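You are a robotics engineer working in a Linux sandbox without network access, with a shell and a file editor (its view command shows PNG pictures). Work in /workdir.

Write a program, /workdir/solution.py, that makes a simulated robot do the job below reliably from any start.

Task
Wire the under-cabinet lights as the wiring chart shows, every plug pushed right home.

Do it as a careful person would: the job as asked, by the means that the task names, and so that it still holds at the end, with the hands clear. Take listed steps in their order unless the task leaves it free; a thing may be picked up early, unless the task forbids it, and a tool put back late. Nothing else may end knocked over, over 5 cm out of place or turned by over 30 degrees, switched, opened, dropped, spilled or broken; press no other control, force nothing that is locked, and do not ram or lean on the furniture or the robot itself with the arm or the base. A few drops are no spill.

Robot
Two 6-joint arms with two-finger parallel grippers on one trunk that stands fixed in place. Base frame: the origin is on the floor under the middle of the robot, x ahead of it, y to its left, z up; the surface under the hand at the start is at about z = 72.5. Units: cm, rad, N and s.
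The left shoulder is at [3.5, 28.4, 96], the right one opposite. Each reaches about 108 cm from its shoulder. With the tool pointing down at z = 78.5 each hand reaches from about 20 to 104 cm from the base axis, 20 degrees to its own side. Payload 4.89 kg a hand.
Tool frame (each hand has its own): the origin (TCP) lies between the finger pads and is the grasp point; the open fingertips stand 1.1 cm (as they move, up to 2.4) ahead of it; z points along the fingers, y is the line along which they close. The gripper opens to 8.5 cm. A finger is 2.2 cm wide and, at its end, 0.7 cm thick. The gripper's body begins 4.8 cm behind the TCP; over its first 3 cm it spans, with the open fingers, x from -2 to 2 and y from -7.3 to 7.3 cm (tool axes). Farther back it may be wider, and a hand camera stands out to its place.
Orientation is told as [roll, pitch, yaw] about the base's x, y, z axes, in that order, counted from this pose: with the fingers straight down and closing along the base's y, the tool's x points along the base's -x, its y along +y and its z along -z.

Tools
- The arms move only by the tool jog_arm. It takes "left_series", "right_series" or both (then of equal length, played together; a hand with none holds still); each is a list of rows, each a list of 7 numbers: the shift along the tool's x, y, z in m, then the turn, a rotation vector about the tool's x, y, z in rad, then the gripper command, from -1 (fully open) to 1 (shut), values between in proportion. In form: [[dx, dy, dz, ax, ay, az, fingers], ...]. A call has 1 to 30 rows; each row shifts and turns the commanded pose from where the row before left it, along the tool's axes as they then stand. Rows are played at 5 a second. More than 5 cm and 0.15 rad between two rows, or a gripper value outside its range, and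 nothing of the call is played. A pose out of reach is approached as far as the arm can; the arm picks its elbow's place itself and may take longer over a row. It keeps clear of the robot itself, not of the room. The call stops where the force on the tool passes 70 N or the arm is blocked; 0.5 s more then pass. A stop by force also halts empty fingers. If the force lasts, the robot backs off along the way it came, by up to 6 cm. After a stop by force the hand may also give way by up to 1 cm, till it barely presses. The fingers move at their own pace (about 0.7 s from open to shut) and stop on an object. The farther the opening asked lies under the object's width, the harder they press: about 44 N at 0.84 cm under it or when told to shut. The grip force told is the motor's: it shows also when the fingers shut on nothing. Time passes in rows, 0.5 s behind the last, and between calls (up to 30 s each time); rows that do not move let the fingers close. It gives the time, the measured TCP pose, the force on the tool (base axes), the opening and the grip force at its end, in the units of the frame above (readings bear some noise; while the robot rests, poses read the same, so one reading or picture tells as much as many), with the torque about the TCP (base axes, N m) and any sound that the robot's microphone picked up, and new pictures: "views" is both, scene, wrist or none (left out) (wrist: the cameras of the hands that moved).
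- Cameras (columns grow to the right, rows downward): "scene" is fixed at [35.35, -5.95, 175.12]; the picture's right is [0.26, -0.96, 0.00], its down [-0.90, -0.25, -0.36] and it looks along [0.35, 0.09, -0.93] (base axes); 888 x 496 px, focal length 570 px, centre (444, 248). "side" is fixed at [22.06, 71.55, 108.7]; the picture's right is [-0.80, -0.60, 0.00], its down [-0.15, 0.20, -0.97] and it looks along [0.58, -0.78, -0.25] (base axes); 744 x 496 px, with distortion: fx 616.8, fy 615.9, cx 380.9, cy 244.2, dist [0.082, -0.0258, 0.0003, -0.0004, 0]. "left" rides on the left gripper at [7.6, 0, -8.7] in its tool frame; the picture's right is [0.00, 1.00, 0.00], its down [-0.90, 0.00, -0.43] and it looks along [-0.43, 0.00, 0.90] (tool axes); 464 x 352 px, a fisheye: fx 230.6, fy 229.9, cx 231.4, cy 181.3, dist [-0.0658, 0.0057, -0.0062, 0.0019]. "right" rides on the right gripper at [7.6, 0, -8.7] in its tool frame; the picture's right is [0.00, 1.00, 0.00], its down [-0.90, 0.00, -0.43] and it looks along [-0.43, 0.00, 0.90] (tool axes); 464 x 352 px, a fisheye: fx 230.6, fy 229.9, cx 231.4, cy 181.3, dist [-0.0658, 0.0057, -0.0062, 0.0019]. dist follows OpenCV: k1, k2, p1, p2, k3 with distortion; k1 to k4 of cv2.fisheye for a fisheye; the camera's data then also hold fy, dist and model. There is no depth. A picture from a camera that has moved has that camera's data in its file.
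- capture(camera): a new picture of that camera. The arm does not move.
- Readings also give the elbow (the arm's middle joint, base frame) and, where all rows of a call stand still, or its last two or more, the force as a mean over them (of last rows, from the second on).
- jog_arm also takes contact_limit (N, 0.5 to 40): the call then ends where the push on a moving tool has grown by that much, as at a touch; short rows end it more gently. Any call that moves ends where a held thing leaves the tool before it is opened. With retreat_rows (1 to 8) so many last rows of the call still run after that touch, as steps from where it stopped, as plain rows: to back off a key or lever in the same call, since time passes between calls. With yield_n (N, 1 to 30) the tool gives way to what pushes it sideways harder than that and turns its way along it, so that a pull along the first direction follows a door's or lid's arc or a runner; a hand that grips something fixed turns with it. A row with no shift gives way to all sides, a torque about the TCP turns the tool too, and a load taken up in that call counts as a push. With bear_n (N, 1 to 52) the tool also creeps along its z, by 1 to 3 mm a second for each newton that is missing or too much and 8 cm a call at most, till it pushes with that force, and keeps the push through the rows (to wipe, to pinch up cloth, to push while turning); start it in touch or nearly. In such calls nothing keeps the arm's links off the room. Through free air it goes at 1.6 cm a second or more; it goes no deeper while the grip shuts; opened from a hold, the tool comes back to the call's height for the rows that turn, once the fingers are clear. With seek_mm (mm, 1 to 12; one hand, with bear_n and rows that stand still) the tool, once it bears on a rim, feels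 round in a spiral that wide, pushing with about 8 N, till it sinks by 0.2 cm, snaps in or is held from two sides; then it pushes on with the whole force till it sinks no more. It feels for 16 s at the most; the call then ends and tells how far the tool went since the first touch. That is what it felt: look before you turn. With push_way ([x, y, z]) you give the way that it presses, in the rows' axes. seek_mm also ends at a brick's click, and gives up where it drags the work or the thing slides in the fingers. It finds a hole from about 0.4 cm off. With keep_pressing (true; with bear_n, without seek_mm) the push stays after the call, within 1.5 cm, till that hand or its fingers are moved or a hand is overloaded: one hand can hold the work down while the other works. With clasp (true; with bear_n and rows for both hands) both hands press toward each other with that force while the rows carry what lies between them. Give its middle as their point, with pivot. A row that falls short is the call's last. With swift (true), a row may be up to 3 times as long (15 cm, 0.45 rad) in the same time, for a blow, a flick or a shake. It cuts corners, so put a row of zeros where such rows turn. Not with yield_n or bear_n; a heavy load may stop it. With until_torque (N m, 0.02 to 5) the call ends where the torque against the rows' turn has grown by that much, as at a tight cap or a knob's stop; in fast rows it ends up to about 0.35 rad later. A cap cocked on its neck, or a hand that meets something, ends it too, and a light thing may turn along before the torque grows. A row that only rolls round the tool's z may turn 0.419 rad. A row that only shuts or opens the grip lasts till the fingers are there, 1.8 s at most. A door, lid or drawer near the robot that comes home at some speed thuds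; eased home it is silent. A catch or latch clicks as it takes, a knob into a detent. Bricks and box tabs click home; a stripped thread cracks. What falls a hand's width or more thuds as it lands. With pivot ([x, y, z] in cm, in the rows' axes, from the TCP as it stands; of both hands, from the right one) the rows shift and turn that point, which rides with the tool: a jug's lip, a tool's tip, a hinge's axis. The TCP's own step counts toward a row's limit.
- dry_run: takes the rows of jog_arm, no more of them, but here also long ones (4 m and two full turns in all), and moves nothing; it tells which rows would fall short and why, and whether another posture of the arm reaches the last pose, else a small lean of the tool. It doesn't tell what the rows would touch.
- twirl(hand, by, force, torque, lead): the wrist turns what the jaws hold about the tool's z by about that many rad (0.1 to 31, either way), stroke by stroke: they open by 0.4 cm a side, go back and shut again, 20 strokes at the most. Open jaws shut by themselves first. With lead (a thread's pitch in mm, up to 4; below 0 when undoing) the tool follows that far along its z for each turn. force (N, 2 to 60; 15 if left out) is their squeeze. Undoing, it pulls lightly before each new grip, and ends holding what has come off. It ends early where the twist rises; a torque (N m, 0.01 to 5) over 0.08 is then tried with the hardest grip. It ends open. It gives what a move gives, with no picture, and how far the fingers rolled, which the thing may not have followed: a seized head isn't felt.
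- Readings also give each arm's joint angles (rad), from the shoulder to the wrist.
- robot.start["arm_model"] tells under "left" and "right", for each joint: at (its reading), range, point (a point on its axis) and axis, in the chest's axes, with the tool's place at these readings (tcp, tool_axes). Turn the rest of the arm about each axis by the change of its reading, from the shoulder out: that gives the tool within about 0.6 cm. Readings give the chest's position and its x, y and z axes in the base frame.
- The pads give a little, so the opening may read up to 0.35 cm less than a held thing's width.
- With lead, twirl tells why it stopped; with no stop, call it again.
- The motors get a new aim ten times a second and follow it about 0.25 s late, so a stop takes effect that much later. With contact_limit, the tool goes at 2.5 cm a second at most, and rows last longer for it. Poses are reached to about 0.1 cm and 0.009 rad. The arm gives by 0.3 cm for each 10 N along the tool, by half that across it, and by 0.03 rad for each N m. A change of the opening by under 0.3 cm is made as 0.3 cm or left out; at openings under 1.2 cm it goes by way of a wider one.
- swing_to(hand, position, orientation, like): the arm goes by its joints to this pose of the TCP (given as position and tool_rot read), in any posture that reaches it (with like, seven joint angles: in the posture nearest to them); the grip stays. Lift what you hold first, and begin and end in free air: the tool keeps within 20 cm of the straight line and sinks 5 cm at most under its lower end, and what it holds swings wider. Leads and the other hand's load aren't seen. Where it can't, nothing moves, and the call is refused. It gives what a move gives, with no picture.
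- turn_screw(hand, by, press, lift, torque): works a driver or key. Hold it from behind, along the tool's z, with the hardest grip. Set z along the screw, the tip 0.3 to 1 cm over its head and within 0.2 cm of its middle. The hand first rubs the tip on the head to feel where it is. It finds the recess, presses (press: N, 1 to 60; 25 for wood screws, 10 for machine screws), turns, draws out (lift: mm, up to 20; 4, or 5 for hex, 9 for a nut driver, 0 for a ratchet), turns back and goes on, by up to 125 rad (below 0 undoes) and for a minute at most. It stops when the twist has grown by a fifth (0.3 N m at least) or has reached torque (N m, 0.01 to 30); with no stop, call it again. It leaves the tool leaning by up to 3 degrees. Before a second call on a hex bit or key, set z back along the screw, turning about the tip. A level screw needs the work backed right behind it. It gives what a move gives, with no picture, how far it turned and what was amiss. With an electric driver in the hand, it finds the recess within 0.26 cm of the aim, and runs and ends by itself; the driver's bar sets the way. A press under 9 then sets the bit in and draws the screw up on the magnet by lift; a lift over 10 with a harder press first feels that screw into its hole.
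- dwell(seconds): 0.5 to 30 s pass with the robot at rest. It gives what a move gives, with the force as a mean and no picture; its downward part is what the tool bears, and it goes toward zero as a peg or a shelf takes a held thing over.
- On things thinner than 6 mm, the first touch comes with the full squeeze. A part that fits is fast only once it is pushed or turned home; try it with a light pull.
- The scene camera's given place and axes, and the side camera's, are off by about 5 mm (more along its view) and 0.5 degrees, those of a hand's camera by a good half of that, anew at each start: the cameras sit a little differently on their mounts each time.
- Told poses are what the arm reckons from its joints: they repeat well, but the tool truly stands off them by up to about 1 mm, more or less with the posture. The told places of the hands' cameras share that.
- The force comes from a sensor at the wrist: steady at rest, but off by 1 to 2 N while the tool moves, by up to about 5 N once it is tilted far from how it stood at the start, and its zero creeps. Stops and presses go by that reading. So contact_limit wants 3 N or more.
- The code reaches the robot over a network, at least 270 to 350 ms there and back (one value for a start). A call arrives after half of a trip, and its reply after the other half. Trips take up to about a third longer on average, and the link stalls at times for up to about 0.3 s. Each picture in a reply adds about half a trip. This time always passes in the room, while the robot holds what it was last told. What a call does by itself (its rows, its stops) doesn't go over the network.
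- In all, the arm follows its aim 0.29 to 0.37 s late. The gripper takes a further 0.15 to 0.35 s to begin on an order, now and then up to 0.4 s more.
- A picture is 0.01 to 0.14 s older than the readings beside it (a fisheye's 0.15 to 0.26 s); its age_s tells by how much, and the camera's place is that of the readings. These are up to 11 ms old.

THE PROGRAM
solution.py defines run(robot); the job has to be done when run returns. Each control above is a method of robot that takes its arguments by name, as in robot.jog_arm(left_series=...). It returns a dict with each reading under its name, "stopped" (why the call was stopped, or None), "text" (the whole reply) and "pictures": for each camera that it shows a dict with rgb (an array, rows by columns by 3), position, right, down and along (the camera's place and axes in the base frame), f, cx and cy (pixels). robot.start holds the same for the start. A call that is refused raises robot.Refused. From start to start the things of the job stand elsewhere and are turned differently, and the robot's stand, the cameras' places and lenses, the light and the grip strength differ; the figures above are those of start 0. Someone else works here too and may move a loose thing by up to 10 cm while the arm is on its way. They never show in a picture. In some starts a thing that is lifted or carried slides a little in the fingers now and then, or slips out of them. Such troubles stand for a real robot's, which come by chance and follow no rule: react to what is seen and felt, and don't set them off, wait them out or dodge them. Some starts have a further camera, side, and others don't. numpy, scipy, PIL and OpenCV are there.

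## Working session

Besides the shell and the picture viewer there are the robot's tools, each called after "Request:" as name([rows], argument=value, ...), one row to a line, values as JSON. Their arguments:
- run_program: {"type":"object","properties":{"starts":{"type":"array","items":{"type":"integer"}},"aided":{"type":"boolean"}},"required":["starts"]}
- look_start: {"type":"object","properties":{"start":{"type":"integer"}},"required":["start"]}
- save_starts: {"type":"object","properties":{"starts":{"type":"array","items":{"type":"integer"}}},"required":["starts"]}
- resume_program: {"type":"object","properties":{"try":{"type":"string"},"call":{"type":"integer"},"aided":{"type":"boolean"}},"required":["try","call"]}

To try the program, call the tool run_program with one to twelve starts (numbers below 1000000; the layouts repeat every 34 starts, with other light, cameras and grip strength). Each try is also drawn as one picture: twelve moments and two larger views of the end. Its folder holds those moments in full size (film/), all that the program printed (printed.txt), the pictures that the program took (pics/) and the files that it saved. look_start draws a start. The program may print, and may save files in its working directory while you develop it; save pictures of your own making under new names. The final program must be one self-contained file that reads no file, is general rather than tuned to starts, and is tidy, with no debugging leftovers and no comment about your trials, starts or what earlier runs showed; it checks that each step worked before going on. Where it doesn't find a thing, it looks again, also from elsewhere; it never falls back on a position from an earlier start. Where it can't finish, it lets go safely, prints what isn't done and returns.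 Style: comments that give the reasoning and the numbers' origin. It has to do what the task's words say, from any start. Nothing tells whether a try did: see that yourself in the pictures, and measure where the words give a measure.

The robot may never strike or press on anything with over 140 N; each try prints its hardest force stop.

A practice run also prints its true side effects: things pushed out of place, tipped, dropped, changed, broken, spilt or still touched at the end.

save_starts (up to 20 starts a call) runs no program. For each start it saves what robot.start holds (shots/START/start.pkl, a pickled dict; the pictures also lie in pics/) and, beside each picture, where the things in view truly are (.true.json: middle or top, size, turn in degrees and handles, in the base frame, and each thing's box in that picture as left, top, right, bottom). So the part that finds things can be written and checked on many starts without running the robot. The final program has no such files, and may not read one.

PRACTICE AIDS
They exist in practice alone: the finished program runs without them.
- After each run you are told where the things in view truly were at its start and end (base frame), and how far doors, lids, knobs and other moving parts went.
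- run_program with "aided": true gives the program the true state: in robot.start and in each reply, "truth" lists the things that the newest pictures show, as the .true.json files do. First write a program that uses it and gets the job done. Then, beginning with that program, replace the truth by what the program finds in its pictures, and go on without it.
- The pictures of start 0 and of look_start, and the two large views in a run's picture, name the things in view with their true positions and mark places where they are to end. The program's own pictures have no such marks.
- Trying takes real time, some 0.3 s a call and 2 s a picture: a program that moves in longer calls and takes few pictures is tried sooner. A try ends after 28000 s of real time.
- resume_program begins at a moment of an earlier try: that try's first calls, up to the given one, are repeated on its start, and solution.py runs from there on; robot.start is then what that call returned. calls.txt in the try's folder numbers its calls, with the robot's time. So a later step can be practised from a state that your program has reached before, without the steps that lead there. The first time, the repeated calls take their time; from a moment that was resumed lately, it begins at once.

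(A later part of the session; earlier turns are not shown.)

```bash
cd /workdir && cat src/f_job.py
```

```text
# ------------------------------------------------------------------------------------------------
# The job
# ------------------------------------------------------------------------------------------------

class Setback(Exception):
    """A step has failed; a new look at the bench will show how to go on."""


class Snag(Setback):
    """A plug is still held, but its way is blocked or its cord is caught."""


@dataclass
class Move:
    lead: Lead
    plug: Plug
    socket: int
    grasp: Grasp
    cost: float


class Job:
    # TCP heights over the bench. At HOVER the fingertips clear the housings (5.3 high) and the
    # plugged-in cords; from TRAVEL up the whole hand clears the dimmer's knob.
    HOVER, TRAVEL = 8.6, 13.0

    # Calibration stations: left hand's y, right hand's y, x, yaw, pitch, by the rail. Leaning
    # and turned, so that the holes show above the fingers and the mount's errors come apart.
    STATIONS = [(5, -34, 0.0, 0.0, -0.3), (9, -28, -1.5, 0.5, -0.6), (4, -34, -1.5, -0.5, -0.6),
                (22, -12, -1.5, 0.0, -0.6)]

    # Lookouts: left hand's x, y and right hand's x, y. They zigzag, so that the height of a
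    # cord shows whichever way it runs. The last two are for when something is in doubt.
    LOOKOUTS = [(-18, 18, -18, -24), (-8, 2, -8, -36), (-17, -4, -15, -42), (-7, 24, -7, -16)]

    # Where to try a plug, sideways and upward of the aim. A hole's mouth takes one about 0.2 off.
    # The fingers fix a plug's place sideways, so its height is the less certain.
    SEARCH = [(0.0, 0.0), (0.0, 0.3), (0.0, -0.3), (0.22, 0.0), (-0.22, 0.0), (0.0, -0.55)]

    SURE = 5.0                  # a pairing is trusted if any other has 5 more steps of unseen cord
    ROUNDS = 40                 # four for each plug

    def __init__(self, robot):
        self.arms = Arms(robot)
        self.rail, self.rails, self.mounts = None, {}, {}
        self.leads = []
        self.filled = {}        # sockets left with a plug in, and how sure its pairing was
        self.home = set()       # those whose plug is known to be right home
        self.presses = {}       # how often the others have been pressed on
        self.trouble = []       # places where a grasp has failed
        self.snags = self.doubts = 0

    # ---- looking ----

    def travel(self, goals, **options):
        stopped = self.arms.move(goals, **options)
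        if stopped:
            raise Setback(f"a move through free air was stopped: {stopped}")
        for hand in goals:      # unloaded, a hand stands where it is told to: no error builds up
            self.arms.aim[hand] = self.arms.measured(hand)

    def view(self, hand):
        return View(self.arms.picture(hand), self.mounts[hand]).sort_colours(self.rail)

    def locate_rail(self):
        """Looks ahead over the bench, from further places if the rail doesn't show."""
        views = []
        for x, y in ((78, 22), (72, 34), (80, 16)):
            self.travel({hand: [pose([x, y * SIDE[hand], BENCH_Z + 25.5], 0.0, -0.3)]
                         for hand in HANDS}, settle=1)
            views += [View(self.arms.picture(hand), np.zeros(6)) for hand in HANDS]
            self.rail, likeness = find_rail(views)
            if likeness > 0.55:
                return
        raise GiveUp("the rail was not found")

    def calibrate(self):
        """Fits the rail for each hand by itself, which takes in that arm's own small errors."""
        sightings = {hand: [] for hand in HANDS}
        for back in (0.0, 1.5, -1.0):
            for *ys, x, yaw, pitch in self.STATIONS:
                self.travel({hand: [pose(self.rail.point(x - back, y + back, 10.0),
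                                         self.rail.yaw + yaw, pitch)]
                             for hand, y in zip(HANDS, ys)}, settle=2)
                for hand in HANDS:
                    view = View(self.arms.picture(hand), np.zeros(6))
                    sightings[hand].append((view.picture, find_holes(view, self.rail, 1.5)))
            if min(sum(len(holes) for _, holes in seen) for seen in sightings.values()) < 8:
                continue
            fits = {hand: fit_rail(sightings[hand], self.rail) for hand in HANDS}
            left, right = (fits[hand][0] for hand in HANDS)
            LOG('calib', [(f[0].origin.round(2), round(f[0].yaw, 4), len(f[2]), f[2].max().round(2)) for f in fits.values()])
            if (np.linalg.norm(left.origin - right.origin) < 0.6
                    and all(np.median(misses) < 0.5 for _, _, misses in fits.values())):
                self.rail = Rail((left.origin + right.origin) / 2, (left.yaw + right.yaw) / 2)
                for hand in HANDS:
                    self.rails[hand], self.mounts[hand], _ = fits[hand]
                return
        raise GiveUp("the sockets could not be measured")

    def survey(self, shift=0.0):
        """Finds the leads, from more places if any is missing or in doubt."""
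        views = []
        for taken, lookout in enumerate(self.LOOKOUTS, 1):
            places = self.rail.point(np.add(lookout[::2], -shift), np.add(lookout[1::2], shift), 23.0)
            self.travel({hand: [pose(place, self.rail.yaw, 0.1)]
                         for hand, place in zip(HANDS, places)}, settle=1)
            views += [self.view(hand) for hand in HANDS]
            if taken % 2:
                continue
            bench = Bench(views, self.rail)
            self.leads = [lead for colour in COLOURS for lead in bench.leads(colour, self.filled)]
            SHOW(self, views)
            if len(self.leads) == len(CHART) and all(
                    plug.sureness > self.SURE and (lead.cost < 25.0 or plug.socket is not None)
                    for lead in self.leads for plug in lead.plugs):
                return

    # ---- planning ----

    def seated(self):
        return {plug.socket: (lead, plug) for lead in self.leads for plug in lead.plugs
                if plug.socket is not None}

    def grasp_on(self, target, lead, moved=None, **options):
        """Plans a grasp on a lead's plug or cord, or on the place that its plug is moved to."""
        plugs = [plug for other in self.leads for plug in other.plugs
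                 if plug is not target and plug is not moved]
        cords = [other.cord for other in self.leads if other is not lead]
        return plan_grasp(target, [] if moved else [lead.cord], cords, plugs, self.rail, **options)

    def grip_pose(self, hand, plug, height=FINGER_REACH):
        """The upright hand at a plug.

        The last joint turns 3.05 either way. Where that falls short, the fingers turn the plug
        the rest of the way as they close.
        """
        place = np.r_[plug.point(GRIP_AT)[:2], BENCH_Z + height]
        bearing = self.arms.bearing(hand, place)
        return pose(place, bearing + np.clip(wrap(plug.yaw - bearing), -2.9, 2.9))

    def home_plug(self, hand, index):
        rail = self.rails[hand]
        centre = rail.socket(index) - FRONT * heading(rail.yaw)
        return Plug(SOCKET_COLOUR[index], centre, rail.yaw, socket=index)

    def spare_reach(self, hand, *things):
        """The least reach that a hand has to spare over these plugs and sockets."""
        plugs = [thing if isinstance(thing, Plug) else self.home_plug(hand, thing)
                 for thing in things]
        return min(self.arms.spare_reach(hand, self.grip_pose(hand, plug, self.TRAVEL)[:3])
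                   for plug in plugs) - 0.5

    def hand_for(self, *things):
        """The hand that best reaches all these plugs and sockets, or None."""
        hand = max(HANDS, key=lambda hand: self.spare_reach(hand, *things))
        return hand if self.spare_reach(hand, *things) > 0.0 else None

    def troubles_at(self, plug):
        return sum(np.linalg.norm((place - plug.centre)[:2]) < 1.5 for place in self.trouble)

    def options(self):
        """Yields the plugs that can go in now: lead, plug, socket and a cost."""
        taken = self.seated()
        for index, (lead, plug) in taken.items():
            if lead.other(plug).socket is None and MATE[index] not in taken:
                yield lead, lead.other(plug), MATE[index], 0.0
        for colour in COLOURS:
            # The leftmost lead goes to the leftmost pair of sockets: the least dragging.
            fresh = sorted((lead for lead in self.leads if lead.colour == colour
                            and all(plug.socket is None for plug in lead.plugs)),
                           key=lambda lead: -sum(plug.centre[1] for plug in lead.plugs))
            free = [(a, b) for name, a, b in CHART if name == colour and not {a, b} & set(taken)]
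            for lead, sockets in zip(fresh, free):
                for plug, index, side in zip(lead.left_and_right(), sockets, (1.0, -1.0)):
                    # Carried past its twin, a plug would lay the cord over it.
                    passes = side * (lead.other(plug).centre - self.rail.socket(index))[1] > -2.0
                    yield lead, plug, index, 2.0 + 3.0 * passes

    def next_move(self):
        """The easiest plug to put in next, or None. Costs are on the scale of a grasp's."""
        moves = []
        for lead, plug, index, cost in self.options():
            grasp = self.grasp_on(plug, lead)
            cost += grasp.cost + 5.0 * self.troubles_at(plug) + 0.1 * lead.cost + 10.0 * plug.flaw
            cost += 0.05 * np.linalg.norm(plug.centre - self.rail.socket(index))
            cost += 0.0 if self.hand_for(plug, index) else 3.0 if self.hand_for(plug) else 12.0
            cost += 3.0 * max(self.SURE - plug.sureness, 0.0)
            # Plugs that this cord is going to hang over had better be put in first.
            arc = hanging_cord(self.rail, plug.colour, index, MATE[index])
            cost += sum(3.0 * (np.linalg.norm((arc - end.centre)[:, :2], axis=1).min() < 3.0)
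                        for other in self.leads if other is not lead
                        for end in other.plugs if end.socket is None)
            moves.append(Move(lead, plug, index, grasp, cost))
        return min(moves, key=lambda move: move.cost, default=None)

    def miswired(self):
        """A lead and its plug that has to come out again, or None."""
        taken = self.seated()
        for index, (lead, plug) in sorted(taken.items(), reverse=True):
            mate = lead.other(plug).socket
            if mate not in (None, MATE[index]) or taken.get(MATE[index], (lead,))[0] is not lead:
                return lead, plug
        return None

    def free_spot(self, hand, lead, plug, index, near):
        """A clear place to lay a plug down, from where it can go to its socket with one hand."""
        twin = lead.other(plug)
        spots = []
        for x, y in itertools.product(np.arange(-19.0, -6.0, 2.0), np.arange(-46.0, 30.0, 2.0)):
            spot = Plug(plug.colour, self.rail.point(x, y, PLUG_RADIUS), self.rail.yaw)
            span = np.linalg.norm(spot.point(TAIL) - twin.point(TAIL))
            slack = twin.socket is None or span < 0.8 * CORD_LENGTH[plug.colour]
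            if slack and self.spare_reach(hand, spot) > 0.0:
                cost = 0.15 * np.linalg.norm(spot.centre - near) + 5.0 * self.troubles_at(spot)
                spots.append((cost + (0.0 if self.hand_for(spot, index) else 20.0), spot))
        if not spots:
            raise Setback("there is no place to lay the plug down")
        nearest = sorted(spots, key=lambda entry: entry[0])[:40]
        return min(nearest, key=lambda entry: entry[0]
                   + self.grasp_on(entry[1], lead, moved=plug, reach=0).cost)[1]

    # ---- handling ----

    def at_height(self, hand, height):
        raised = self.arms.aim[hand].copy()
        raised[2] = BENCH_Z + height
        return raised

    def hover(self, hand, plug):
        """Brings a hand over a plug and the other one out of its way."""
        other = HANDS[hand == "left"]
        parked = pose([55.0, 48.0 * SIDE[other], BENCH_Z + 28.0])
        self.travel({hand: [self.grip_pose(hand, plug, self.TRAVEL)], other: [parked]})
        self.travel({hand: [self.grip_pose(hand, plug, self.HOVER)]}, settle=1)

    def look_closely(self, hand, plug):
        """The plug as seen from just above it; someone may have moved it since the survey."""
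        lying = plug.centre[2] < BENCH_Z + PLUG_RADIUS + 0.6
        centre = np.r_[plug.centre[:2], BENCH_Z + PLUG_RADIUS if lying else plug.centre[2]]
        seen = fit_plug([self.view(hand)], Plug(plug.colour, centre, plug.yaw),
                        stiffness=(0.3, 0.3, 100.0, 0.5, 100.0))     # one view tells no height
        LOG('close', seen.centre.round(2), round(seen.yaw, 2), 'moved', (seen.centre - plug.centre).round(2), 'match %.2f' % seen.match, TRUTH(seen))
        if (seen.match < min(0.65, plug.match - 0.1) or abs(wrap(seen.yaw - plug.yaw)) > 0.3
                or np.linalg.norm((seen.centre - plug.centre)[:2]) > 0.9):
            self.trouble.append(plug.centre)
            raise Setback("the plug is not where it was")
        seen.centre = seen.point(-0.1)      # seen from behind, its top edge lengthens its front
        return seen

    def lower_to_bench(self, hand, goal):
        """Comes down till the fingertips touch. Returns the TCP's height there."""
        arms = self.arms
        if not arms.go(hand, shifted(goal, up(0.45)), step=0.5, contact_limit=4):
            arms.go(hand, shifted(arms.trimmed(hand, goal), up(-0.35)), step=0.1, contact_limit=3)
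        return arms.measured(hand)[2]

    def take(self, hand, target, grasp, widths):
        """From hovering, grips a plug or cord on the bench. Returns the TCP's height."""
        arms = self.arms
        goal = self.grip_pose(hand, target)
        along = grasp.entry * heading(target.yaw)
        entry = shifted(goal, along + grasp.aside * heading(target.yaw + np.pi / 2))
        self.travel({hand: [shifted(entry, up(self.HOVER - FINGER_REACH - 0.5))]})
        height = self.lower_to_bench(hand, entry)
        LOG('touch %.2f' % height)
        self.trouble.append(target.centre)
        if height > goal[2] + 0.25:                         # less than a cord's thickness
            raise Setback("a finger came down on something")
        goal[2] = height + 0.07                             # just clear of the bench
        goal = arms.trimmed(hand, goal)
        if grasp.entry:
            arms.go(hand, shifted(goal, along), goal, step=0.4, contact_limit=8)
        else:
            arms.go(hand, goal)
        width = arms.grip(hand, 0.0)
        LOG('grip %.2f' % width, arms.measured(hand).round(2), arms.force(hand), arms.reading[hand + '_grasp_force'], TRUTH(target))
        if not widths[0] < width < widths[1]:
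            raise Setback("the fingers did not close on it alone")
        self.trouble.pop()
        return arms.measured(hand)[2]

    def check_hold(self, hand):
        if self.arms.opening(hand) < PLUG_WIDTHS[0] - 0.3:
            raise Setback("the plug slipped out")

    def carry(self, hand, *poses):
        """Moves a held plug, stopping if its cord snags. After a snag it pulls a little harder."""
        stopped = self.arms.go(hand, *poses, step=0.5, contact_limit=min(8 + 2 * self.snags, 14))
        self.check_hold(hand)
        if stopped:
            self.snags += 1
            raise Snag("the plug or its cord is caught")

    def pick_up(self, hand, plug, grasp):
        """Returns the TCP's height at which the held plug would lie on the bench."""
        self.hover(hand, plug)
        plug = self.look_closely(hand, plug)
        height = self.take(hand, plug, grasp, PLUG_WIDTHS)
        if grasp.exit:
            self.carry(hand, shifted(self.arms.aim[hand], up(0.1) + grasp.exit * heading(plug.yaw)))
        self.carry(hand, self.at_height(hand, self.HOVER))
        return height

    def lay_down(self, hand, spot):
        LOG('LAY', spot.centre.round(1))
        self.carry(hand, self.at_height(hand, self.HOVER), self.grip_pose(hand, spot, self.HOVER))
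        self.lower_to_bench(hand, self.grip_pose(hand, spot))
        self.let_go(hand)

    def let_go(self, hand):
        """Takes the load off the arm, opens and rises straight up."""
        arms = self.arms
        arms.go(hand, arms.measured(hand))
        arms.grip(hand, OPEN)
        arms.go(hand, self.at_height(hand, max(self.TRAVEL, arms.aim[hand][2] - BENCH_Z)), step=2.5)

    def in_hole(self, hand):
        """Whether the held plug's barrel is in a hole: then it resists steps to either side."""
        arms = self.arms
        here = arms.measured(hand)
        eased, left = shifted(here, -0.15 * heading(here[5])), heading(here[5] + np.pi / 2)
        forces = []
        for sideways in (0.4, -0.4, 0.0):
            arms.go(hand, shifted(eased, sideways * left), step=0.2, settle=2)
            forces.append(arms.force(hand) @ left)
        LOG('feel', np.round(forces, 1))
        return forces[1] - forces[0] > 4.0                  # twice the sensor's error

    def insert(self, hand, index, lying_height):
        """Pushes the held plug into a socket. Returns False if it found no way in."""
        arms = self.arms
        home = self.grip_pose(hand, self.home_plug(hand, index))
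        home[2] = lying_height + SOCKET_HEIGHT - PLUG_RADIUS - 0.02
        ahead, left = heading(home[5]), heading(home[5] + np.pi / 2)
        run_up = TIP - FRONT + 0.45
        clear = shifted(home, -(run_up + 0.6) * ahead)
        self.carry(hand, shifted(clear, up(BENCH_Z + self.HOVER - home[2])), clear)
        arms.sounds.clear()
        for sideways, upward in self.SEARCH:
            before = shifted(home, -run_up * ahead + sideways * left + up(upward))
            arms.go(hand, before, step=0.3, settle=2, contact_limit=8)
            arms.go(hand, arms.trimmed(hand, before), settle=1)
            self.check_hold(hand)
            start = arms.aim[hand]
            # The arm gives 0.035 for each newton, so aiming 1.0 too deep pushes with 28 N. The
            # first push stays under the 24 N at which a plug that has missed slides in the fingers.
            deep = shifted(start, (run_up + 1.0) * ahead)
            arms.go(hand, deep, step=0.15, contact_limit=16)
            short = (home - arms.measured(hand))[:3] @ ahead
            LOG('poke', (sideways, upward), 'short %.2f' % short, 'off', (arms.measured(hand) - home)[1:].round(2), arms.force(hand), arms.heard('snap'), TRUTH(self.home_plug(hand, index)))
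            if short < TIP - FRONT - 0.25 and not arms.heard("snap"):       # past the front
                arms.go(hand, deep, step=0.2, settle=1)
                LOG('push', 'short %.2f' % ((home - arms.measured(hand))[:3] @ ahead), arms.force(hand), arms.heard('snap'), TRUTH(self.home_plug(hand, index)))
                if arms.heard("snap") or self.in_hole(hand):
                    return True
                break
            if arms.heard("snap"):
                return True
            arms.go(hand, start, step=0.4)
        arms.go(hand, clear, step=0.4)
        return False

    def grip_at_socket(self, hand, index, along):
        """Grips a plugged-in plug, or farther back its cord. Returns the hand's pose."""
        home = self.home_plug(hand, index)
        target = Plug(home.colour, home.point(along), home.yaw)
        self.hover(hand, target)
        low = self.grip_pose(hand, target, SOCKET_HEIGHT + FINGER_REACH - 0.9)
        self.arms.go(hand, low, step=0.5, contact_limit=5)
        if self.arms.grip(hand, 0.0) < CORD_WIDTHS[0]:
            raise Setback(f"there is no plug in {SOCKET_NAMES[index]}")
        return low

    def press_home(self, index):
        """Pushes on a plug's shoulder from behind, which takes more force than friction does."""
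        arms, hand = self.arms, self.hand_for(index)
        self.presses[index] += 1
        low = self.grip_at_socket(hand, index, TAIL - 0.5)
        arms.sounds.clear()
        arms.go(hand, shifted(low, 2.4 * heading(low[5])), step=0.2, contact_limit=40)
        LOG('press', arms.opening(hand), (arms.measured(hand) - low).round(2), arms.force(hand), arms.heard('snap'))
        if arms.heard("snap"):
            self.home.add(index)
        self.let_go(hand)

    def unplug(self, lead, plug):
        hand = self.hand_for(plug.socket)
        LOG('UNPLUG', plug.socket)
        low = self.grip_at_socket(hand, plug.socket, 0.0)
        self.home.discard(plug.socket)
        self.presses[plug.socket] = 0
        stuck = self.arms.go(hand, shifted(low, -2.2 * heading(low[5])), step=0.15, contact_limit=40)
        self.check_hold(hand)
        if stuck:
            raise Setback("the plug won't come out")
        self.lay_down(hand, self.free_spot(hand, lead, plug, plug.socket, plug.centre))

    def draw_out(self, lead, plug):
        """Frees a plug that can't be seen or gripped where it lies, by drawing on its cord."""
        cord = lead.cord if plug is lead.plugs[0] else lead.cord[::-1]

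        def on_cord(at, turn=0.0):
            toward = cord[max(at - 2, 0)] - cord[at + 2]
            yaw = wrap(np.arctan2(toward[1], toward[0]) + turn)
            return Plug(plug.colour, cord[at] - GRIP_AT * heading(yaw), yaw)

        def on_bench(place, margin):
            return margin - BENCH_DEPTHS[0] < self.rail.local(place)[0] < -margin

        holds = []
        for at, turn in itertools.product(range(2, len(cord) * 2 // 3), (0.0, np.pi)):
            hold = on_cord(at, turn)
            if self.hand_for(hold) and on_bench(hold.centre, 1.0):
                grasp = self.grasp_on(hold, lead, reach=0)
                cost = grasp.cost + 0.2 * at + 0.3 * abs(hold.yaw) + 5.0 * self.troubles_at(hold)
                holds.append((cost, hold, grasp, -on_cord(at).axis))
        if not holds:
            raise Setback(f"a {plug.colour} plug lies out of reach")
        _, hold, grasp, away = min(holds, key=lambda entry: entry[0])
        # The plug follows the way that its cord lies; draw it as far as the first clear place.
        steps = min(range(2, 12), key=lambda at: 0.4 * at + 20.0 * (not on_bench(cord[at], 3.0))
                    + self.grasp_on(on_cord(at), lead, moved=plug, reach=0).cost)
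        length = np.linalg.norm(cord[steps] - plug.centre) + 0.5
        hand = self.hand_for(hold)
        LOG('DRAW', hold.centre.round(1), round(hold.yaw, 2), grasp, 'by %.1f' % length)
        self.hover(hand, hold)
        self.take(hand, hold, grasp, CORD_WIDTHS)
        self.arms.go(hand, shifted(self.arms.aim[hand], length * away + up(0.2)), step=0.5,
                     contact_limit=6)
        self.let_go(hand)

    def carry_out(self, move):
        lead, plug, index = move.lead, move.plug, move.socket
        hand = self.hand_for(plug, index) or self.hand_for(plug)
        LOG('MOVE', plug.colour, plug.centre.round(1), round(plug.yaw, 2), '->', index, hand, move.grasp, 'sure %.0f' % plug.sureness, 'cost %.1f' % move.cost)
        if not hand or not plug.match or move.grasp.cost + 4.0 * self.troubles_at(plug) > 7.5:
            self.draw_out(lead, plug)
            return
        height = self.pick_up(hand, plug, move.grasp)
        # Only the white leads can be mixed up. Laid elsewhere, a plug shows which cord is its own.
        doubtful = plug.colour == "white" and plug.sureness < self.SURE / 2 and self.doubts < 4
        self.doubts += doubtful
        if doubtful or not self.hand_for(plug, index):
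            near = self.rail.socket(index) - 10.0 * heading(self.rail.yaw)
            self.lay_down(hand, self.free_spot(hand, lead, plug, index, near))
            return
        try:
            entered = self.insert(hand, index, height)
        except Snag:
            entered = False
        if not entered:         # it may sit askew in the fingers: a new grip will set that right
            self.lay_down(hand, self.free_spot(hand, lead, plug, index, plug.centre))
            return
        self.filled[index] = 2.0 + (min(plug.sureness, 20.0) if MATE[index] in self.filled else 0.0)
        self.presses[index] = 0
        self.home.discard(index)
        if self.arms.heard("snap"):
            self.home.add(index)
        self.let_go(hand)

    def finish_off(self, lead, plug):
        """Deals with a plug that is in its socket but wasn't heard to snap."""
        if self.presses[plug.socket] < 2:
            self.press_home(plug.socket)
        elif self.rail.local(plug.point(FRONT))[0] > -0.25:     # as near as the views can tell
            self.home.add(plug.socket)
        else:
            self.unplug(lead, plug)

    def recover(self):
        """After a setback: sets down what a hand still holds, and gets both clear."""
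        for hand in HANDS:
            if self.arms.gap[hand] < OPEN and self.arms.opening(hand) > CORD_WIDTHS[0]:
                low = self.at_height(hand, FINGER_REACH)
                if self.arms.aim[hand][2] > low[2] + 0.5:
                    self.lower_to_bench(hand, low)
            self.let_go(hand)

    def not_done(self):
        taken = self.seated()
        return [f"{colour} lead from {SOCKET_NAMES[a]} to {SOCKET_NAMES[b]}"
                for colour, a, b in CHART
                if not ({a, b} <= self.home & taken.keys() and taken[a][0] is taken[b][0])]

    def work(self):
        self.locate_rail()
        self.calibrate()
        fruitless = 0
        for _ in range(self.ROUNDS):
            try:
                self.survey(shift=3.0 * fruitless)
                if not self.not_done():
                    return
                seated, move, wrong = self.seated(), self.next_move(), self.miswired()
                unheard = min(seated.keys() - self.home, default=None)
                if unheard is not None:
                    self.finish_off(*seated[unheard])
                elif move:
                    self.carry_out(move)
                elif wrong and fruitless:                   # only once a second look agrees
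                    self.unplug(*wrong)
                elif fruitless < 2:
                    fruitless += 1
                    continue
                else:
                    raise GiveUp("not all leads were found")
            except Setback as setback:
                print(f"Trying again: {setback}.")
                LOG("SETBACK", setback)
                self.recover()
            fruitless = 0
        raise GiveUp("too many tries")


def run(robot):
    job = Job(robot)
    try:
        job.work()
        print("All five leads are plugged in as the chart shows.")
    except (GiveUp, Setback, robot.Refused) as reason:
        job.recover()
        print(f"Stopped: {reason}. Not done: {'; '.join(job.not_done())}.")
```

```bash
cd /workdir && cat src/e_plan.py src/dev_log.py src/x_faults.py
```

```text
# ------------------------------------------------------------------------------------------------
# Where the fingers have room
# ------------------------------------------------------------------------------------------------

@dataclass
class Grasp:
    """How to get the fingers round a plug: come down on its line, then slide along the bench."""
    entry: float                # along the plug from the grip, where they come down
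    aside: float                # across it
    exit: float                 # along it, where the held plug is free to rise
    cost: float                 # 0 in the clear, 10 or more if a finger would land on something


def cord_outline(cord):
    """A cord as a chain of balls: rows of x, y, z, radius."""
    points = np.linspace(cord[:-1], cord[1:], 3, endpoint=False).reshape(-1, 3)
    return np.c_[points, np.full(len(points), CORD_RADIUS)]


def plug_outline(plug):
    """A plug as a chain of balls. Where a plugged-in one stands, the fingers are 0.7 thicker."""
    along = np.arange(TAIL, TIP, 0.25)
    radii = np.interp(along, [TAIL, SHOULDER, FRONT - 0.3, FRONT + 0.3],
                      [CORD_RADIUS, PLUG_RADIUS, PLUG_RADIUS, 0.3])
    return np.c_[plug.point(along), radii + 0.7 * (plug.socket is not None)]


def plan_grasp(target, own_cord, cords, plugs, rail, reach=5):
    """The best grasp on target, entering up to reach from it, among other cords and plugs."""
    outer = OPEN / 2 + FINGER_THICKNESS

    def local(outlines):
        balls = np.concatenate([np.zeros((0, 4)), *outlines])
        offset = balls[:, :3] - target.point(GRIP_AT)
        return np.c_[offset @ heading(target.yaw), offset @ heading(target.yaw + np.pi / 2),
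                     balls[:, 3]]

    def crowding(balls, places, aside=0.0, band=(0.0, outer)):
        """1 if a ball is in the band that the fingers cover between places, 0 if all are 0.4 off.

        That is about how well the cords are traced.
        """
        along = np.maximum(min(places) - balls[:, 0], balls[:, 0] - max(places)) - FINGER_HALF_WIDTH
        across = abs(balls[:, 1] - aside)
        across = np.maximum(band[0] - across, across - band[1])
        gaps = np.hypot(np.maximum(along, 0.0), np.maximum(across, 0.0)) - balls[:, 2]
        return np.clip(1.0 - gaps.min(initial=1.0) / 0.4, 0.0, 1.0)

    own, cords = local(map(cord_outline, own_cord)), local(map(cord_outline, cords))
    loose = local(plug_outline(plug) for plug in plugs if plug.socket is None)
    fixed = local(plug_outline(plug) for plug in plugs if plug.socket is not None)
    grasps = []
    for entry, aside in itertools.product(range(-reach, reach + 1), (0.0, -0.35, 0.35)):
        # Another cord must not come between the fingers either, or the plug would lift it along.
        # One that the fingers push ahead of them as they slide stays outside.
        cost = (0.3 * abs(entry) + 0.5 * (entry > 0) + abs(aside)
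                + 10.0 * crowding(cords, [entry], aside) + 1.5 * crowding(cords, [entry, 0], aside)
                + 10.0 * crowding(loose, [entry, 0], aside) + 20.0 * crowding(fixed, [entry, 0])
                + 8.0 * crowding(own, [entry, 0], aside, band=(OPEN / 2, outer)))
        # At the height of the housings the open hand is 3.8 wide to either side.
        corners = target.point(GRIP_AT + max(entry, 0) + np.array([[1], [-1]]) * FINGER_HALF_WIDTH,
                               np.array([3.8, -3.8]))
        cost += 20.0 * np.clip(1.0 + rail.local(corners)[..., 0].max() / 0.4, 0.0, 1.0)
        grasps.append(Grasp(entry, aside, entry, cost))
    grasp = min(grasps, key=lambda candidate: candidate.cost)
    nose = TIP - GRIP_AT - FINGER_HALF_WIDTH + 0.3
    while -7.0 < grasp.exit <= 0 and crowding(cords, [grasp.exit, grasp.exit + nose], band=(0, 0.7)):
        grasp.exit -= 0.5
    return grasp


def hanging_cord(rail, colour, first, second):
    """About where a cord will hang once it is plugged into two sockets: a cubic of its length."""
    t = np.linspace(0.0, 1.0, 50)
    y = SOCKET_Y[first] + (SOCKET_Y[second] - SOCKET_Y[first]) * t ** 2 * (3 - 2 * t)
    arcs = [rail.point(TAIL - FRONT - depth * 4 * t * (1 - t), y, SOCKET_HEIGHT)
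            for depth in np.arange(4.0, 16.0, 0.5)]
    return min(arcs, key=lambda arc: abs(np.linalg.norm(np.diff(arc, axis=0), axis=1).sum()
                                         - CORD_LENGTH[colour]))


# ---- development only ----
import pickle as _pickle, time as _time, traceback as _tb
from PIL import Image as _Image
_run = run
np.set_printoptions(suppress=True)
_state = {'truth': [], 'n': 0, 't': 0.0, 'lines': [], 'robot': None, 'peek': False}


def LOG(*a):
    line = '%5.0f c%d ' % (_state['t'], len(_state['robot'].log) - 1) + ' '.join(str(x) for x in a).replace('np.float64', '')
    _state['lines'].append(line)
    open('trace.txt', 'a').write(line + '\n')


def _plugs(t):
    t = t['things'] if isinstance(t, dict) else t
    return [x for x in t if 'plug' in x['name']]


def TRUTH(p):
    ts = _plugs(_state['truth'])
    if not ts:
        return ''
    t = min(ts, key=lambda t: np.linalg.norm(np.array(t['centre']) - p.centre))
    d = p.centre - t['centre']
    return 'err(%.2f %.2f %.2f a%.0f tilt %s)' % (d @ heading(p.yaw), d @ heading(p.yaw + np.pi / 2), d[2], (np.degrees(p.yaw) - t['yaw']) % 180 - 90, t.get('tilt'))


def PEEK(job, hand, index, a, b):
    if a == 0 and b == 0 and _state['peek'] and _state['truth']:
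        job.arms.picture(hand)
        LOG('peek', [(t['centre'], t['yaw'], t['tilt']) for t in _plugs(_state['truth']) if np.linalg.norm(np.array(t['centre']) - job.arms.measured(hand)[:3]) < 2.8], job.arms.measured(hand).round(3))


def SHOW(job, views):
    margin = min([p.sureness for l in job.leads for p in l.plugs] + [99])
    rail, k, box = job.rail, 8, (-40, 4, -54, 36)
    X, Y = np.meshgrid(np.arange(box[1], box[0], -1 / k), np.arange(box[3], box[2], -1 / k), indexing='ij')
    g = rail.point(X, Y, 1.2); tot = 0; W = 1e-30
    for v in views:
        c, s = v.warp(g); w = s / np.linalg.norm(g - v.position, axis=2) ** 16; tot = tot + c * w[..., None]; W = W + w
    im = np.ascontiguousarray(np.clip(tot / W[..., None], 0, 255).astype(np.uint8))
    def px(p):
        q = rail.local(p); return tuple(int(round(c)) for c in ((box[3] - q[1]) * k, (box[1] - q[0]) * k))
    for i, l in enumerate(job.leads):
        col = [(0, 0, 255), (0, 160, 0), (255, 0, 255), (0, 200, 255), (255, 100, 0)][i % 5]
        for p in l.cord: cv2.circle(im, px(p), 1, col, -1)
        for p in l.plugs: cv2.arrowedLine(im, px(p.point(-1.25)), px(p.point(2.25)), col, 1, tipLength=0.25)
    cv2.putText(im, '%d m%.0f' % (_state['n'], margin), (4, 345), 0, 0.8, (255, 255, 0), 2)
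    _Image.fromarray(im).save('plan%02d.png' % _state['n'])
    LOG('survey', _state['n'], len(views), 'margin %.1f' % margin, ' '.join('%s%.0f[%s]' % (l.colour[0], l.cost, ' '.join(('%.2f' % p.match)[1:] + ('' if p.socket is None else '@%d%+.1f' % (p.socket, rail.local(p.centre)[0] + FRONT)) for p in l.plugs)) for l in job.leads))
    _state['robot'].log.append(('state', {}, dict(n=_state['n'], views=len(views), filled=dict(job.filled), rail=(rail.origin, rail.yaw), mounts=dict(job.mounts))))
    _state['robot'].extra += 1
    _state['n'] += 1


class _Logged:
    def __init__(self, robot):
        self._r, self.start, self.Refused, self.log, self.extra = robot, robot.start, robot.Refused, [], 0
        self.log.append(('start', {}, {k: v for k, v in robot.start.items() if k != 'pictures'}))
    def __getattr__(self, name):
        f = getattr(self._r, name)
        def call(**kw):
            rep = f(**kw); self.log.append((name, kw, rep))
            _state['t'] = rep.get('t', _state['t']); _state['truth'] = rep.get('truth') or _state['truth']
            if rep.get('stopped') and "row's line" not in rep['stopped']: LOG('STOP', rep['stopped'][:200])
            if rep.get('heard') and 'snap' not in str(rep['heard']): LOG('HEARD', rep['heard'])
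            return rep
        return call


def run(robot):
    r = _state['robot'] = _Logged(robot); t = _time.time(); c = _time.process_time()
    try:
        _run(r)
    except Exception:
        print(_tb.format_exc())
    _pickle.dump(r.log, open('log.pkl', 'wb'))
    print('real %.0f s, cpu %.0f s, surveys %d' % (_time.time() - t, _time.process_time() - c, _state['n']))


# ---- development only: injected faults ----
_ins, _look, _next = Job.insert, Job.look_closely, Job.next_move
_cnt = {'ins': 0, 'look': 0, 'wrong': 0}


def _insert(self, hand, index, h):
    _cnt['ins'] += 1; n = _cnt['ins']; arms = self.arms
    if n in (2, 9, 14, 17):
        home = self.grip_pose(hand, self.home_plug(hand, index), self.HOVER); home[0] -= 2.0
        f = {2: 0.5, 9: 1.0, 14: 0.9, 17: 0.7}[n]
        self.carry(hand, arms.aim[hand] * (1 - f) + home * f)
        LOG('FAULT drop'); arms.grip(hand, OPEN); arms.grip(hand, 0.0)
    if n == 4:
        LOG('FAULT high'); h += 1.1
    if n == 12:
        LOG('FAULT low'); h -= 0.45
    return _ins(self, hand, index, h)


def _look_closely(self, hand, plug):
    _cnt['look'] += 1; n = _cnt['look']
    p = _look(self, hand, plug)
    if n in (6, 8, 11):
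        d = {6: 1.2, 8: 0.65, 11: -0.7}[n]
        LOG('FAULT along', d); p.centre = p.point(d)
    return p


def _next_move(self):
    m = _next(self)
    if m and not _cnt['wrong'] and m.plug.colour == 'white' and m.lead.other(m.plug).socket is not None:
        free = [s for s in ((4, 5, 6) if m.socket < 7 else (7, 8, 9)) if s != m.socket and s not in self.seated() and abs(SOCKET_Y[s] - SOCKET_Y[MATE[m.socket]]) < 29]
        if free:
            _cnt['wrong'] = 1; m.socket = free[0]; LOG('FAULT wrong socket', m.socket)
    return m


Job.insert, Job.look_closely, Job.next_move = _insert, _look_closely, _next_move
```

```bash
cd /workdir && cat src/c_view.py
```

```text
# ------------------------------------------------------------------------------------------------
# Hand cameras and the rail
# ------------------------------------------------------------------------------------------------

class Lens:
    """A hand camera's fisheye, at the told pose corrected by the error of its mount."""

    def __init__(self, picture, mount_error):
        told = np.array([picture["right"], picture["down"], picture["along"]], float)
        self.position = np.asarray(picture["position"], float) + mount_error[:3] @ told
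        self.axes = Rotation.from_rotvec(mount_error[3:]).as_matrix().T @ told
        self.focal = np.array([picture["f"], picture["fy"]])
        self.centre = np.array([picture["cx"], picture["cy"]])
        self.dist = np.asarray(picture["dist"], float)

    def project(self, points):
        q = (points - self.position) @ self.axes.T
        radius = np.maximum(np.hypot(q[..., 0], q[..., 1]), 1e-9)
        angle = np.minimum(np.arctan2(radius, q[..., 2]), 1.3)
        bent = angle * np.polyval([*self.dist[::-1], 1.0], angle ** 2)
        return q[..., :2] * (bent / radius)[..., None] * self.focal + self.centre


class View(Lens):
    """A picture, with a mask of the pixels that show the room and not the lens rim or the hand."""

    # Outline of one finger and its linkage at the opening OPEN, in focal lengths from the
    # picture's centre, with a margin of 0.03 for the camera's mount.
    HAND = np.array([(0.055, 0.06), (0.2, 0.06), (0.24, 0.2), (0.28, 0.25), (0.39, 0.25),
                     (0.83, 0.58), (0.83, 1.0), (0.0, 1.0), (0.0, 0.56), (0.07, 0.56)])

    def __init__(self, picture, mount_error):
        super().__init__(picture, mount_error)
        self.picture = picture
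        self.rgb = picture["rgb"].astype(np.float32)
        rows, columns = np.indices(self.rgb.shape[:2])
        off_axis = np.hypot(columns - self.centre[0], rows - self.centre[1]) / self.focal[0]
        self.clear = (off_axis < 0.98).astype(np.uint8)
        for side in (1, -1):
            outline = self.HAND * [side, 1] * self.focal + self.centre
            cv2.fillPoly(self.clear, [outline.round().astype(np.int32)], 0)

    def warp(self, grid, image=None):
        """The picture, or an image made of it, at a 2-D grid of points; and which are seen."""
        pixels = self.project(grid).astype(np.float32)
        values = cv2.remap(self.rgb if image is None else image, pixels, None, cv2.INTER_LINEAR,
                           borderMode=cv2.BORDER_REPLICATE)
        return values, cv2.remap(self.clear, pixels, None, cv2.INTER_NEAREST) > 0

    def sort_colours(self, rail):
        """Sets self.shares: how much of each pixel is black, red, white and dark, from 0 to 1.

        Colours are taken relative to the bench's wood, which takes out exposure and colour cast.
        So taken, white has 0.5 more blue than red and red 0.55 more red than green. Black is
        0.7 darker than the wood and, unlike a deep shadow, has 0.4 of its red more blue. The
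        black cord is too thin to show its hue, so it is followed by darkness alone.
        """
        x, y = np.meshgrid(np.arange(-22, -1, 0.5), np.arange(-46, 30, 0.5))
        colours, seen = self.warp(rail.point(x, y))
        wood = np.median(colours[seen], axis=0) if seen.any() else self.rgb.mean((0, 1))
        red, green, blue = np.moveaxis(self.rgb / wood, 2, 0)
        shade = np.maximum(1.0 - np.maximum(red, green), 0.0)
        dark = np.clip((shade - 0.26) / 0.38, 0.0, 1.0)
        neutral = np.clip((blue - red) / (red + 0.02) / 0.3, 0.0, 1.0)
        shares = [dark * (0.25 + 0.75 * neutral), (red - green - 0.05) / 0.4,
                  (blue - red - 0.15 * shade - 0.03) / 0.35, dark]
        self.shares = np.clip(np.dstack(shares), 0.0, 1.0)
        return self


def rail_template(x, y):
    """The rail's brightness from above: bench 0, dark plate -1, white parts 1."""
    plate = (x > 0) & (x < RAIL_DEPTH) & (y > RAIL_ENDS[0]) & (y < RAIL_ENDS[1])
    white = ((y > 5.0) & (y < 13.4) & (x < 7.0)) | ((y > -13.7) & (y < 2.1) & (x < 4.5))
    for light in SOCKET_Y[7:]:
        white |= (np.hypot(x - 6.0, y - light) < 3.5) | ((abs(y - light) < 1.35) & (x < 3.0))
    return np.where(plate, np.where(white, 1.0, -1.0), 0.0).astype(np.float32)


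def find_rail(views):
    """Matches the rail's pattern in a plan of the bench. Returns the rail and the correlation."""
    cell = 0.5
    x, y = np.meshgrid(np.arange(45, 125, cell), np.arange(-90, 90, cell), indexing="ij")
    grid = np.dstack([x, y, np.full_like(x, BENCH_Z + 4.0)])  # between plate and housing tops
    total, weights = np.zeros(x.shape), np.full(x.shape, 1e-12)
    for view in views:
        colours, seen = view.warp(grid)
        grey = colours.mean(2)
        weight = seen / np.linalg.norm(grid - view.position, axis=2) ** 4
        total += weight * np.clip(grey / np.median(grey[seen]) - 1.0, -0.7, 0.4)
        weights += weight
    plan = (total / weights).astype(np.float32)
    u, v = np.meshgrid(np.arange(-16, 24, cell), np.arange(-52, 36, cell), indexing="ij")
    best = (-1.0, None)
    for yaw in np.radians(np.arange(-20, 21, 1.0)):
        cos, sin = np.cos(yaw), np.sin(yaw)
        along, across = cos * u + sin * v, cos * v - sin * u
        window = ((along > -2.0) & (along < RAIL_DEPTH + 1.0)).astype(np.float32)
        match = cv2.matchTemplate(plan, rail_template(along, across), cv2.TM_CCOEFF_NORMED,
                                  mask=window)
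        match = np.nan_to_num(match, nan=0.0, posinf=0.0, neginf=0.0)
        at = np.unravel_index(match.argmax(), match.shape)
        if match[at] > best[0]:
            best = (match[at], Rail(np.array([x[at] - u[0, 0], y[at] - v[0, 0], BENCH_Z]), yaw))
    return best[1], best[0]


def find_holes(view, rail, slack):
    """Pixels of the socket holes in a view, by socket, looked for within slack of their places.

    The holes are dark discs 0.6 wide in the white fronts. The picture is laid onto the plane of
    the fronts, where they are round, and the row of holes is matched as a whole so that the
    lettering above them isn't taken for one. The driver's is too dark to measure.
    """
    cell = 0.05
    span = np.arange(-round((slack + 0.8) / cell), round((slack + 0.8) / cell) + 1) * cell
    dy, dz = np.meshgrid(span, span)
    patches = {}
    for index in range(1, len(SOCKET_Y)):
        sight = rail.socket(index) - view.position
        distance = np.linalg.norm(sight)
        if distance > 24 or sight @ heading(rail.yaw) < 0.35 * distance:
            continue                                        # too small or too foreshortened
        grid = rail.point(0.0, SOCKET_Y[index] + dy, SOCKET_HEIGHT + dz)
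        colours, seen = view.warp(grid)
        grey = colours.mean(2)
        # A hole is darker than the darkest part of a ring round it.
        ring = np.min([ndimage.shift(grey, 0.7 / cell * heading(a)[:2], order=0, mode="nearest")
                       for a in np.arange(8) * np.pi / 4], axis=0)
        depth = (ring - cv2.GaussianBlur(grey, (0, 0), 0.12 / cell)) / (grey.max() + 1.0)
        usable = ndimage.minimum_filter(seen, round(1.2 / cell))
        patches[index] = (grid, grey, np.where(usable, np.maximum(depth, 0.0), 0.0))
    if not patches:
        return {}
    votes = sum(cv2.GaussianBlur(depth, (0, 0), 0.2 / cell) for _, _, depth in patches.values())
    at = np.argmax(votes * (np.maximum(abs(dy), abs(dz)) <= slack))
    near = np.hypot(dy - dy.flat[at], dz - dz.flat[at]) < 0.5
    holes = {}
    for index, (grid, grey, depth) in patches.items():
        peak = np.argmax(depth * near)
        if depth.flat[peak] < 0.2:
            continue
        disc = np.hypot(dy - dy.flat[peak], dz - dz.flat[peak]) < 0.6
        dark = np.maximum(0.6 * np.percentile(grey[disc], 70) + 0.4 * grey.flat[peak] - grey, 0)
        holes[index] = view.project(np.average(grid[disc], axis=0, weights=dark[disc]))
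    return holes


def fit_rail(sightings, rail):
    """Fits the rail's pose and one camera's mount error to (picture, holes) sightings.

    Returns both and each hole's miss in pixels. The priors are the task's: a hand camera is off
    by about 0.3 cm and 0.005 rad. Hole centres are good to about 0.2 pixels.
    """
    def misses(v):
        trial = Rail(v[:3], v[3])
        return np.array([Lens(picture, v[4:]).project(trial.socket(index)) - pixel
                         for picture, holes in sightings for index, pixel in holes.items()])

    def residuals(v):
        return np.r_[misses(v).ravel() / 0.2, v[4:7] / 0.3, v[7:] / 0.005, (v[2] - BENCH_Z) / 0.1]

    start = np.r_[rail.origin, rail.yaw, np.zeros(6)]
    v = least_squares(residuals, start, loss="soft_l1", f_scale=1.5, x_scale="jac").x
    return Rail(v[:3], v[3]), v[4:], np.linalg.norm(misses(v), axis=1)
```

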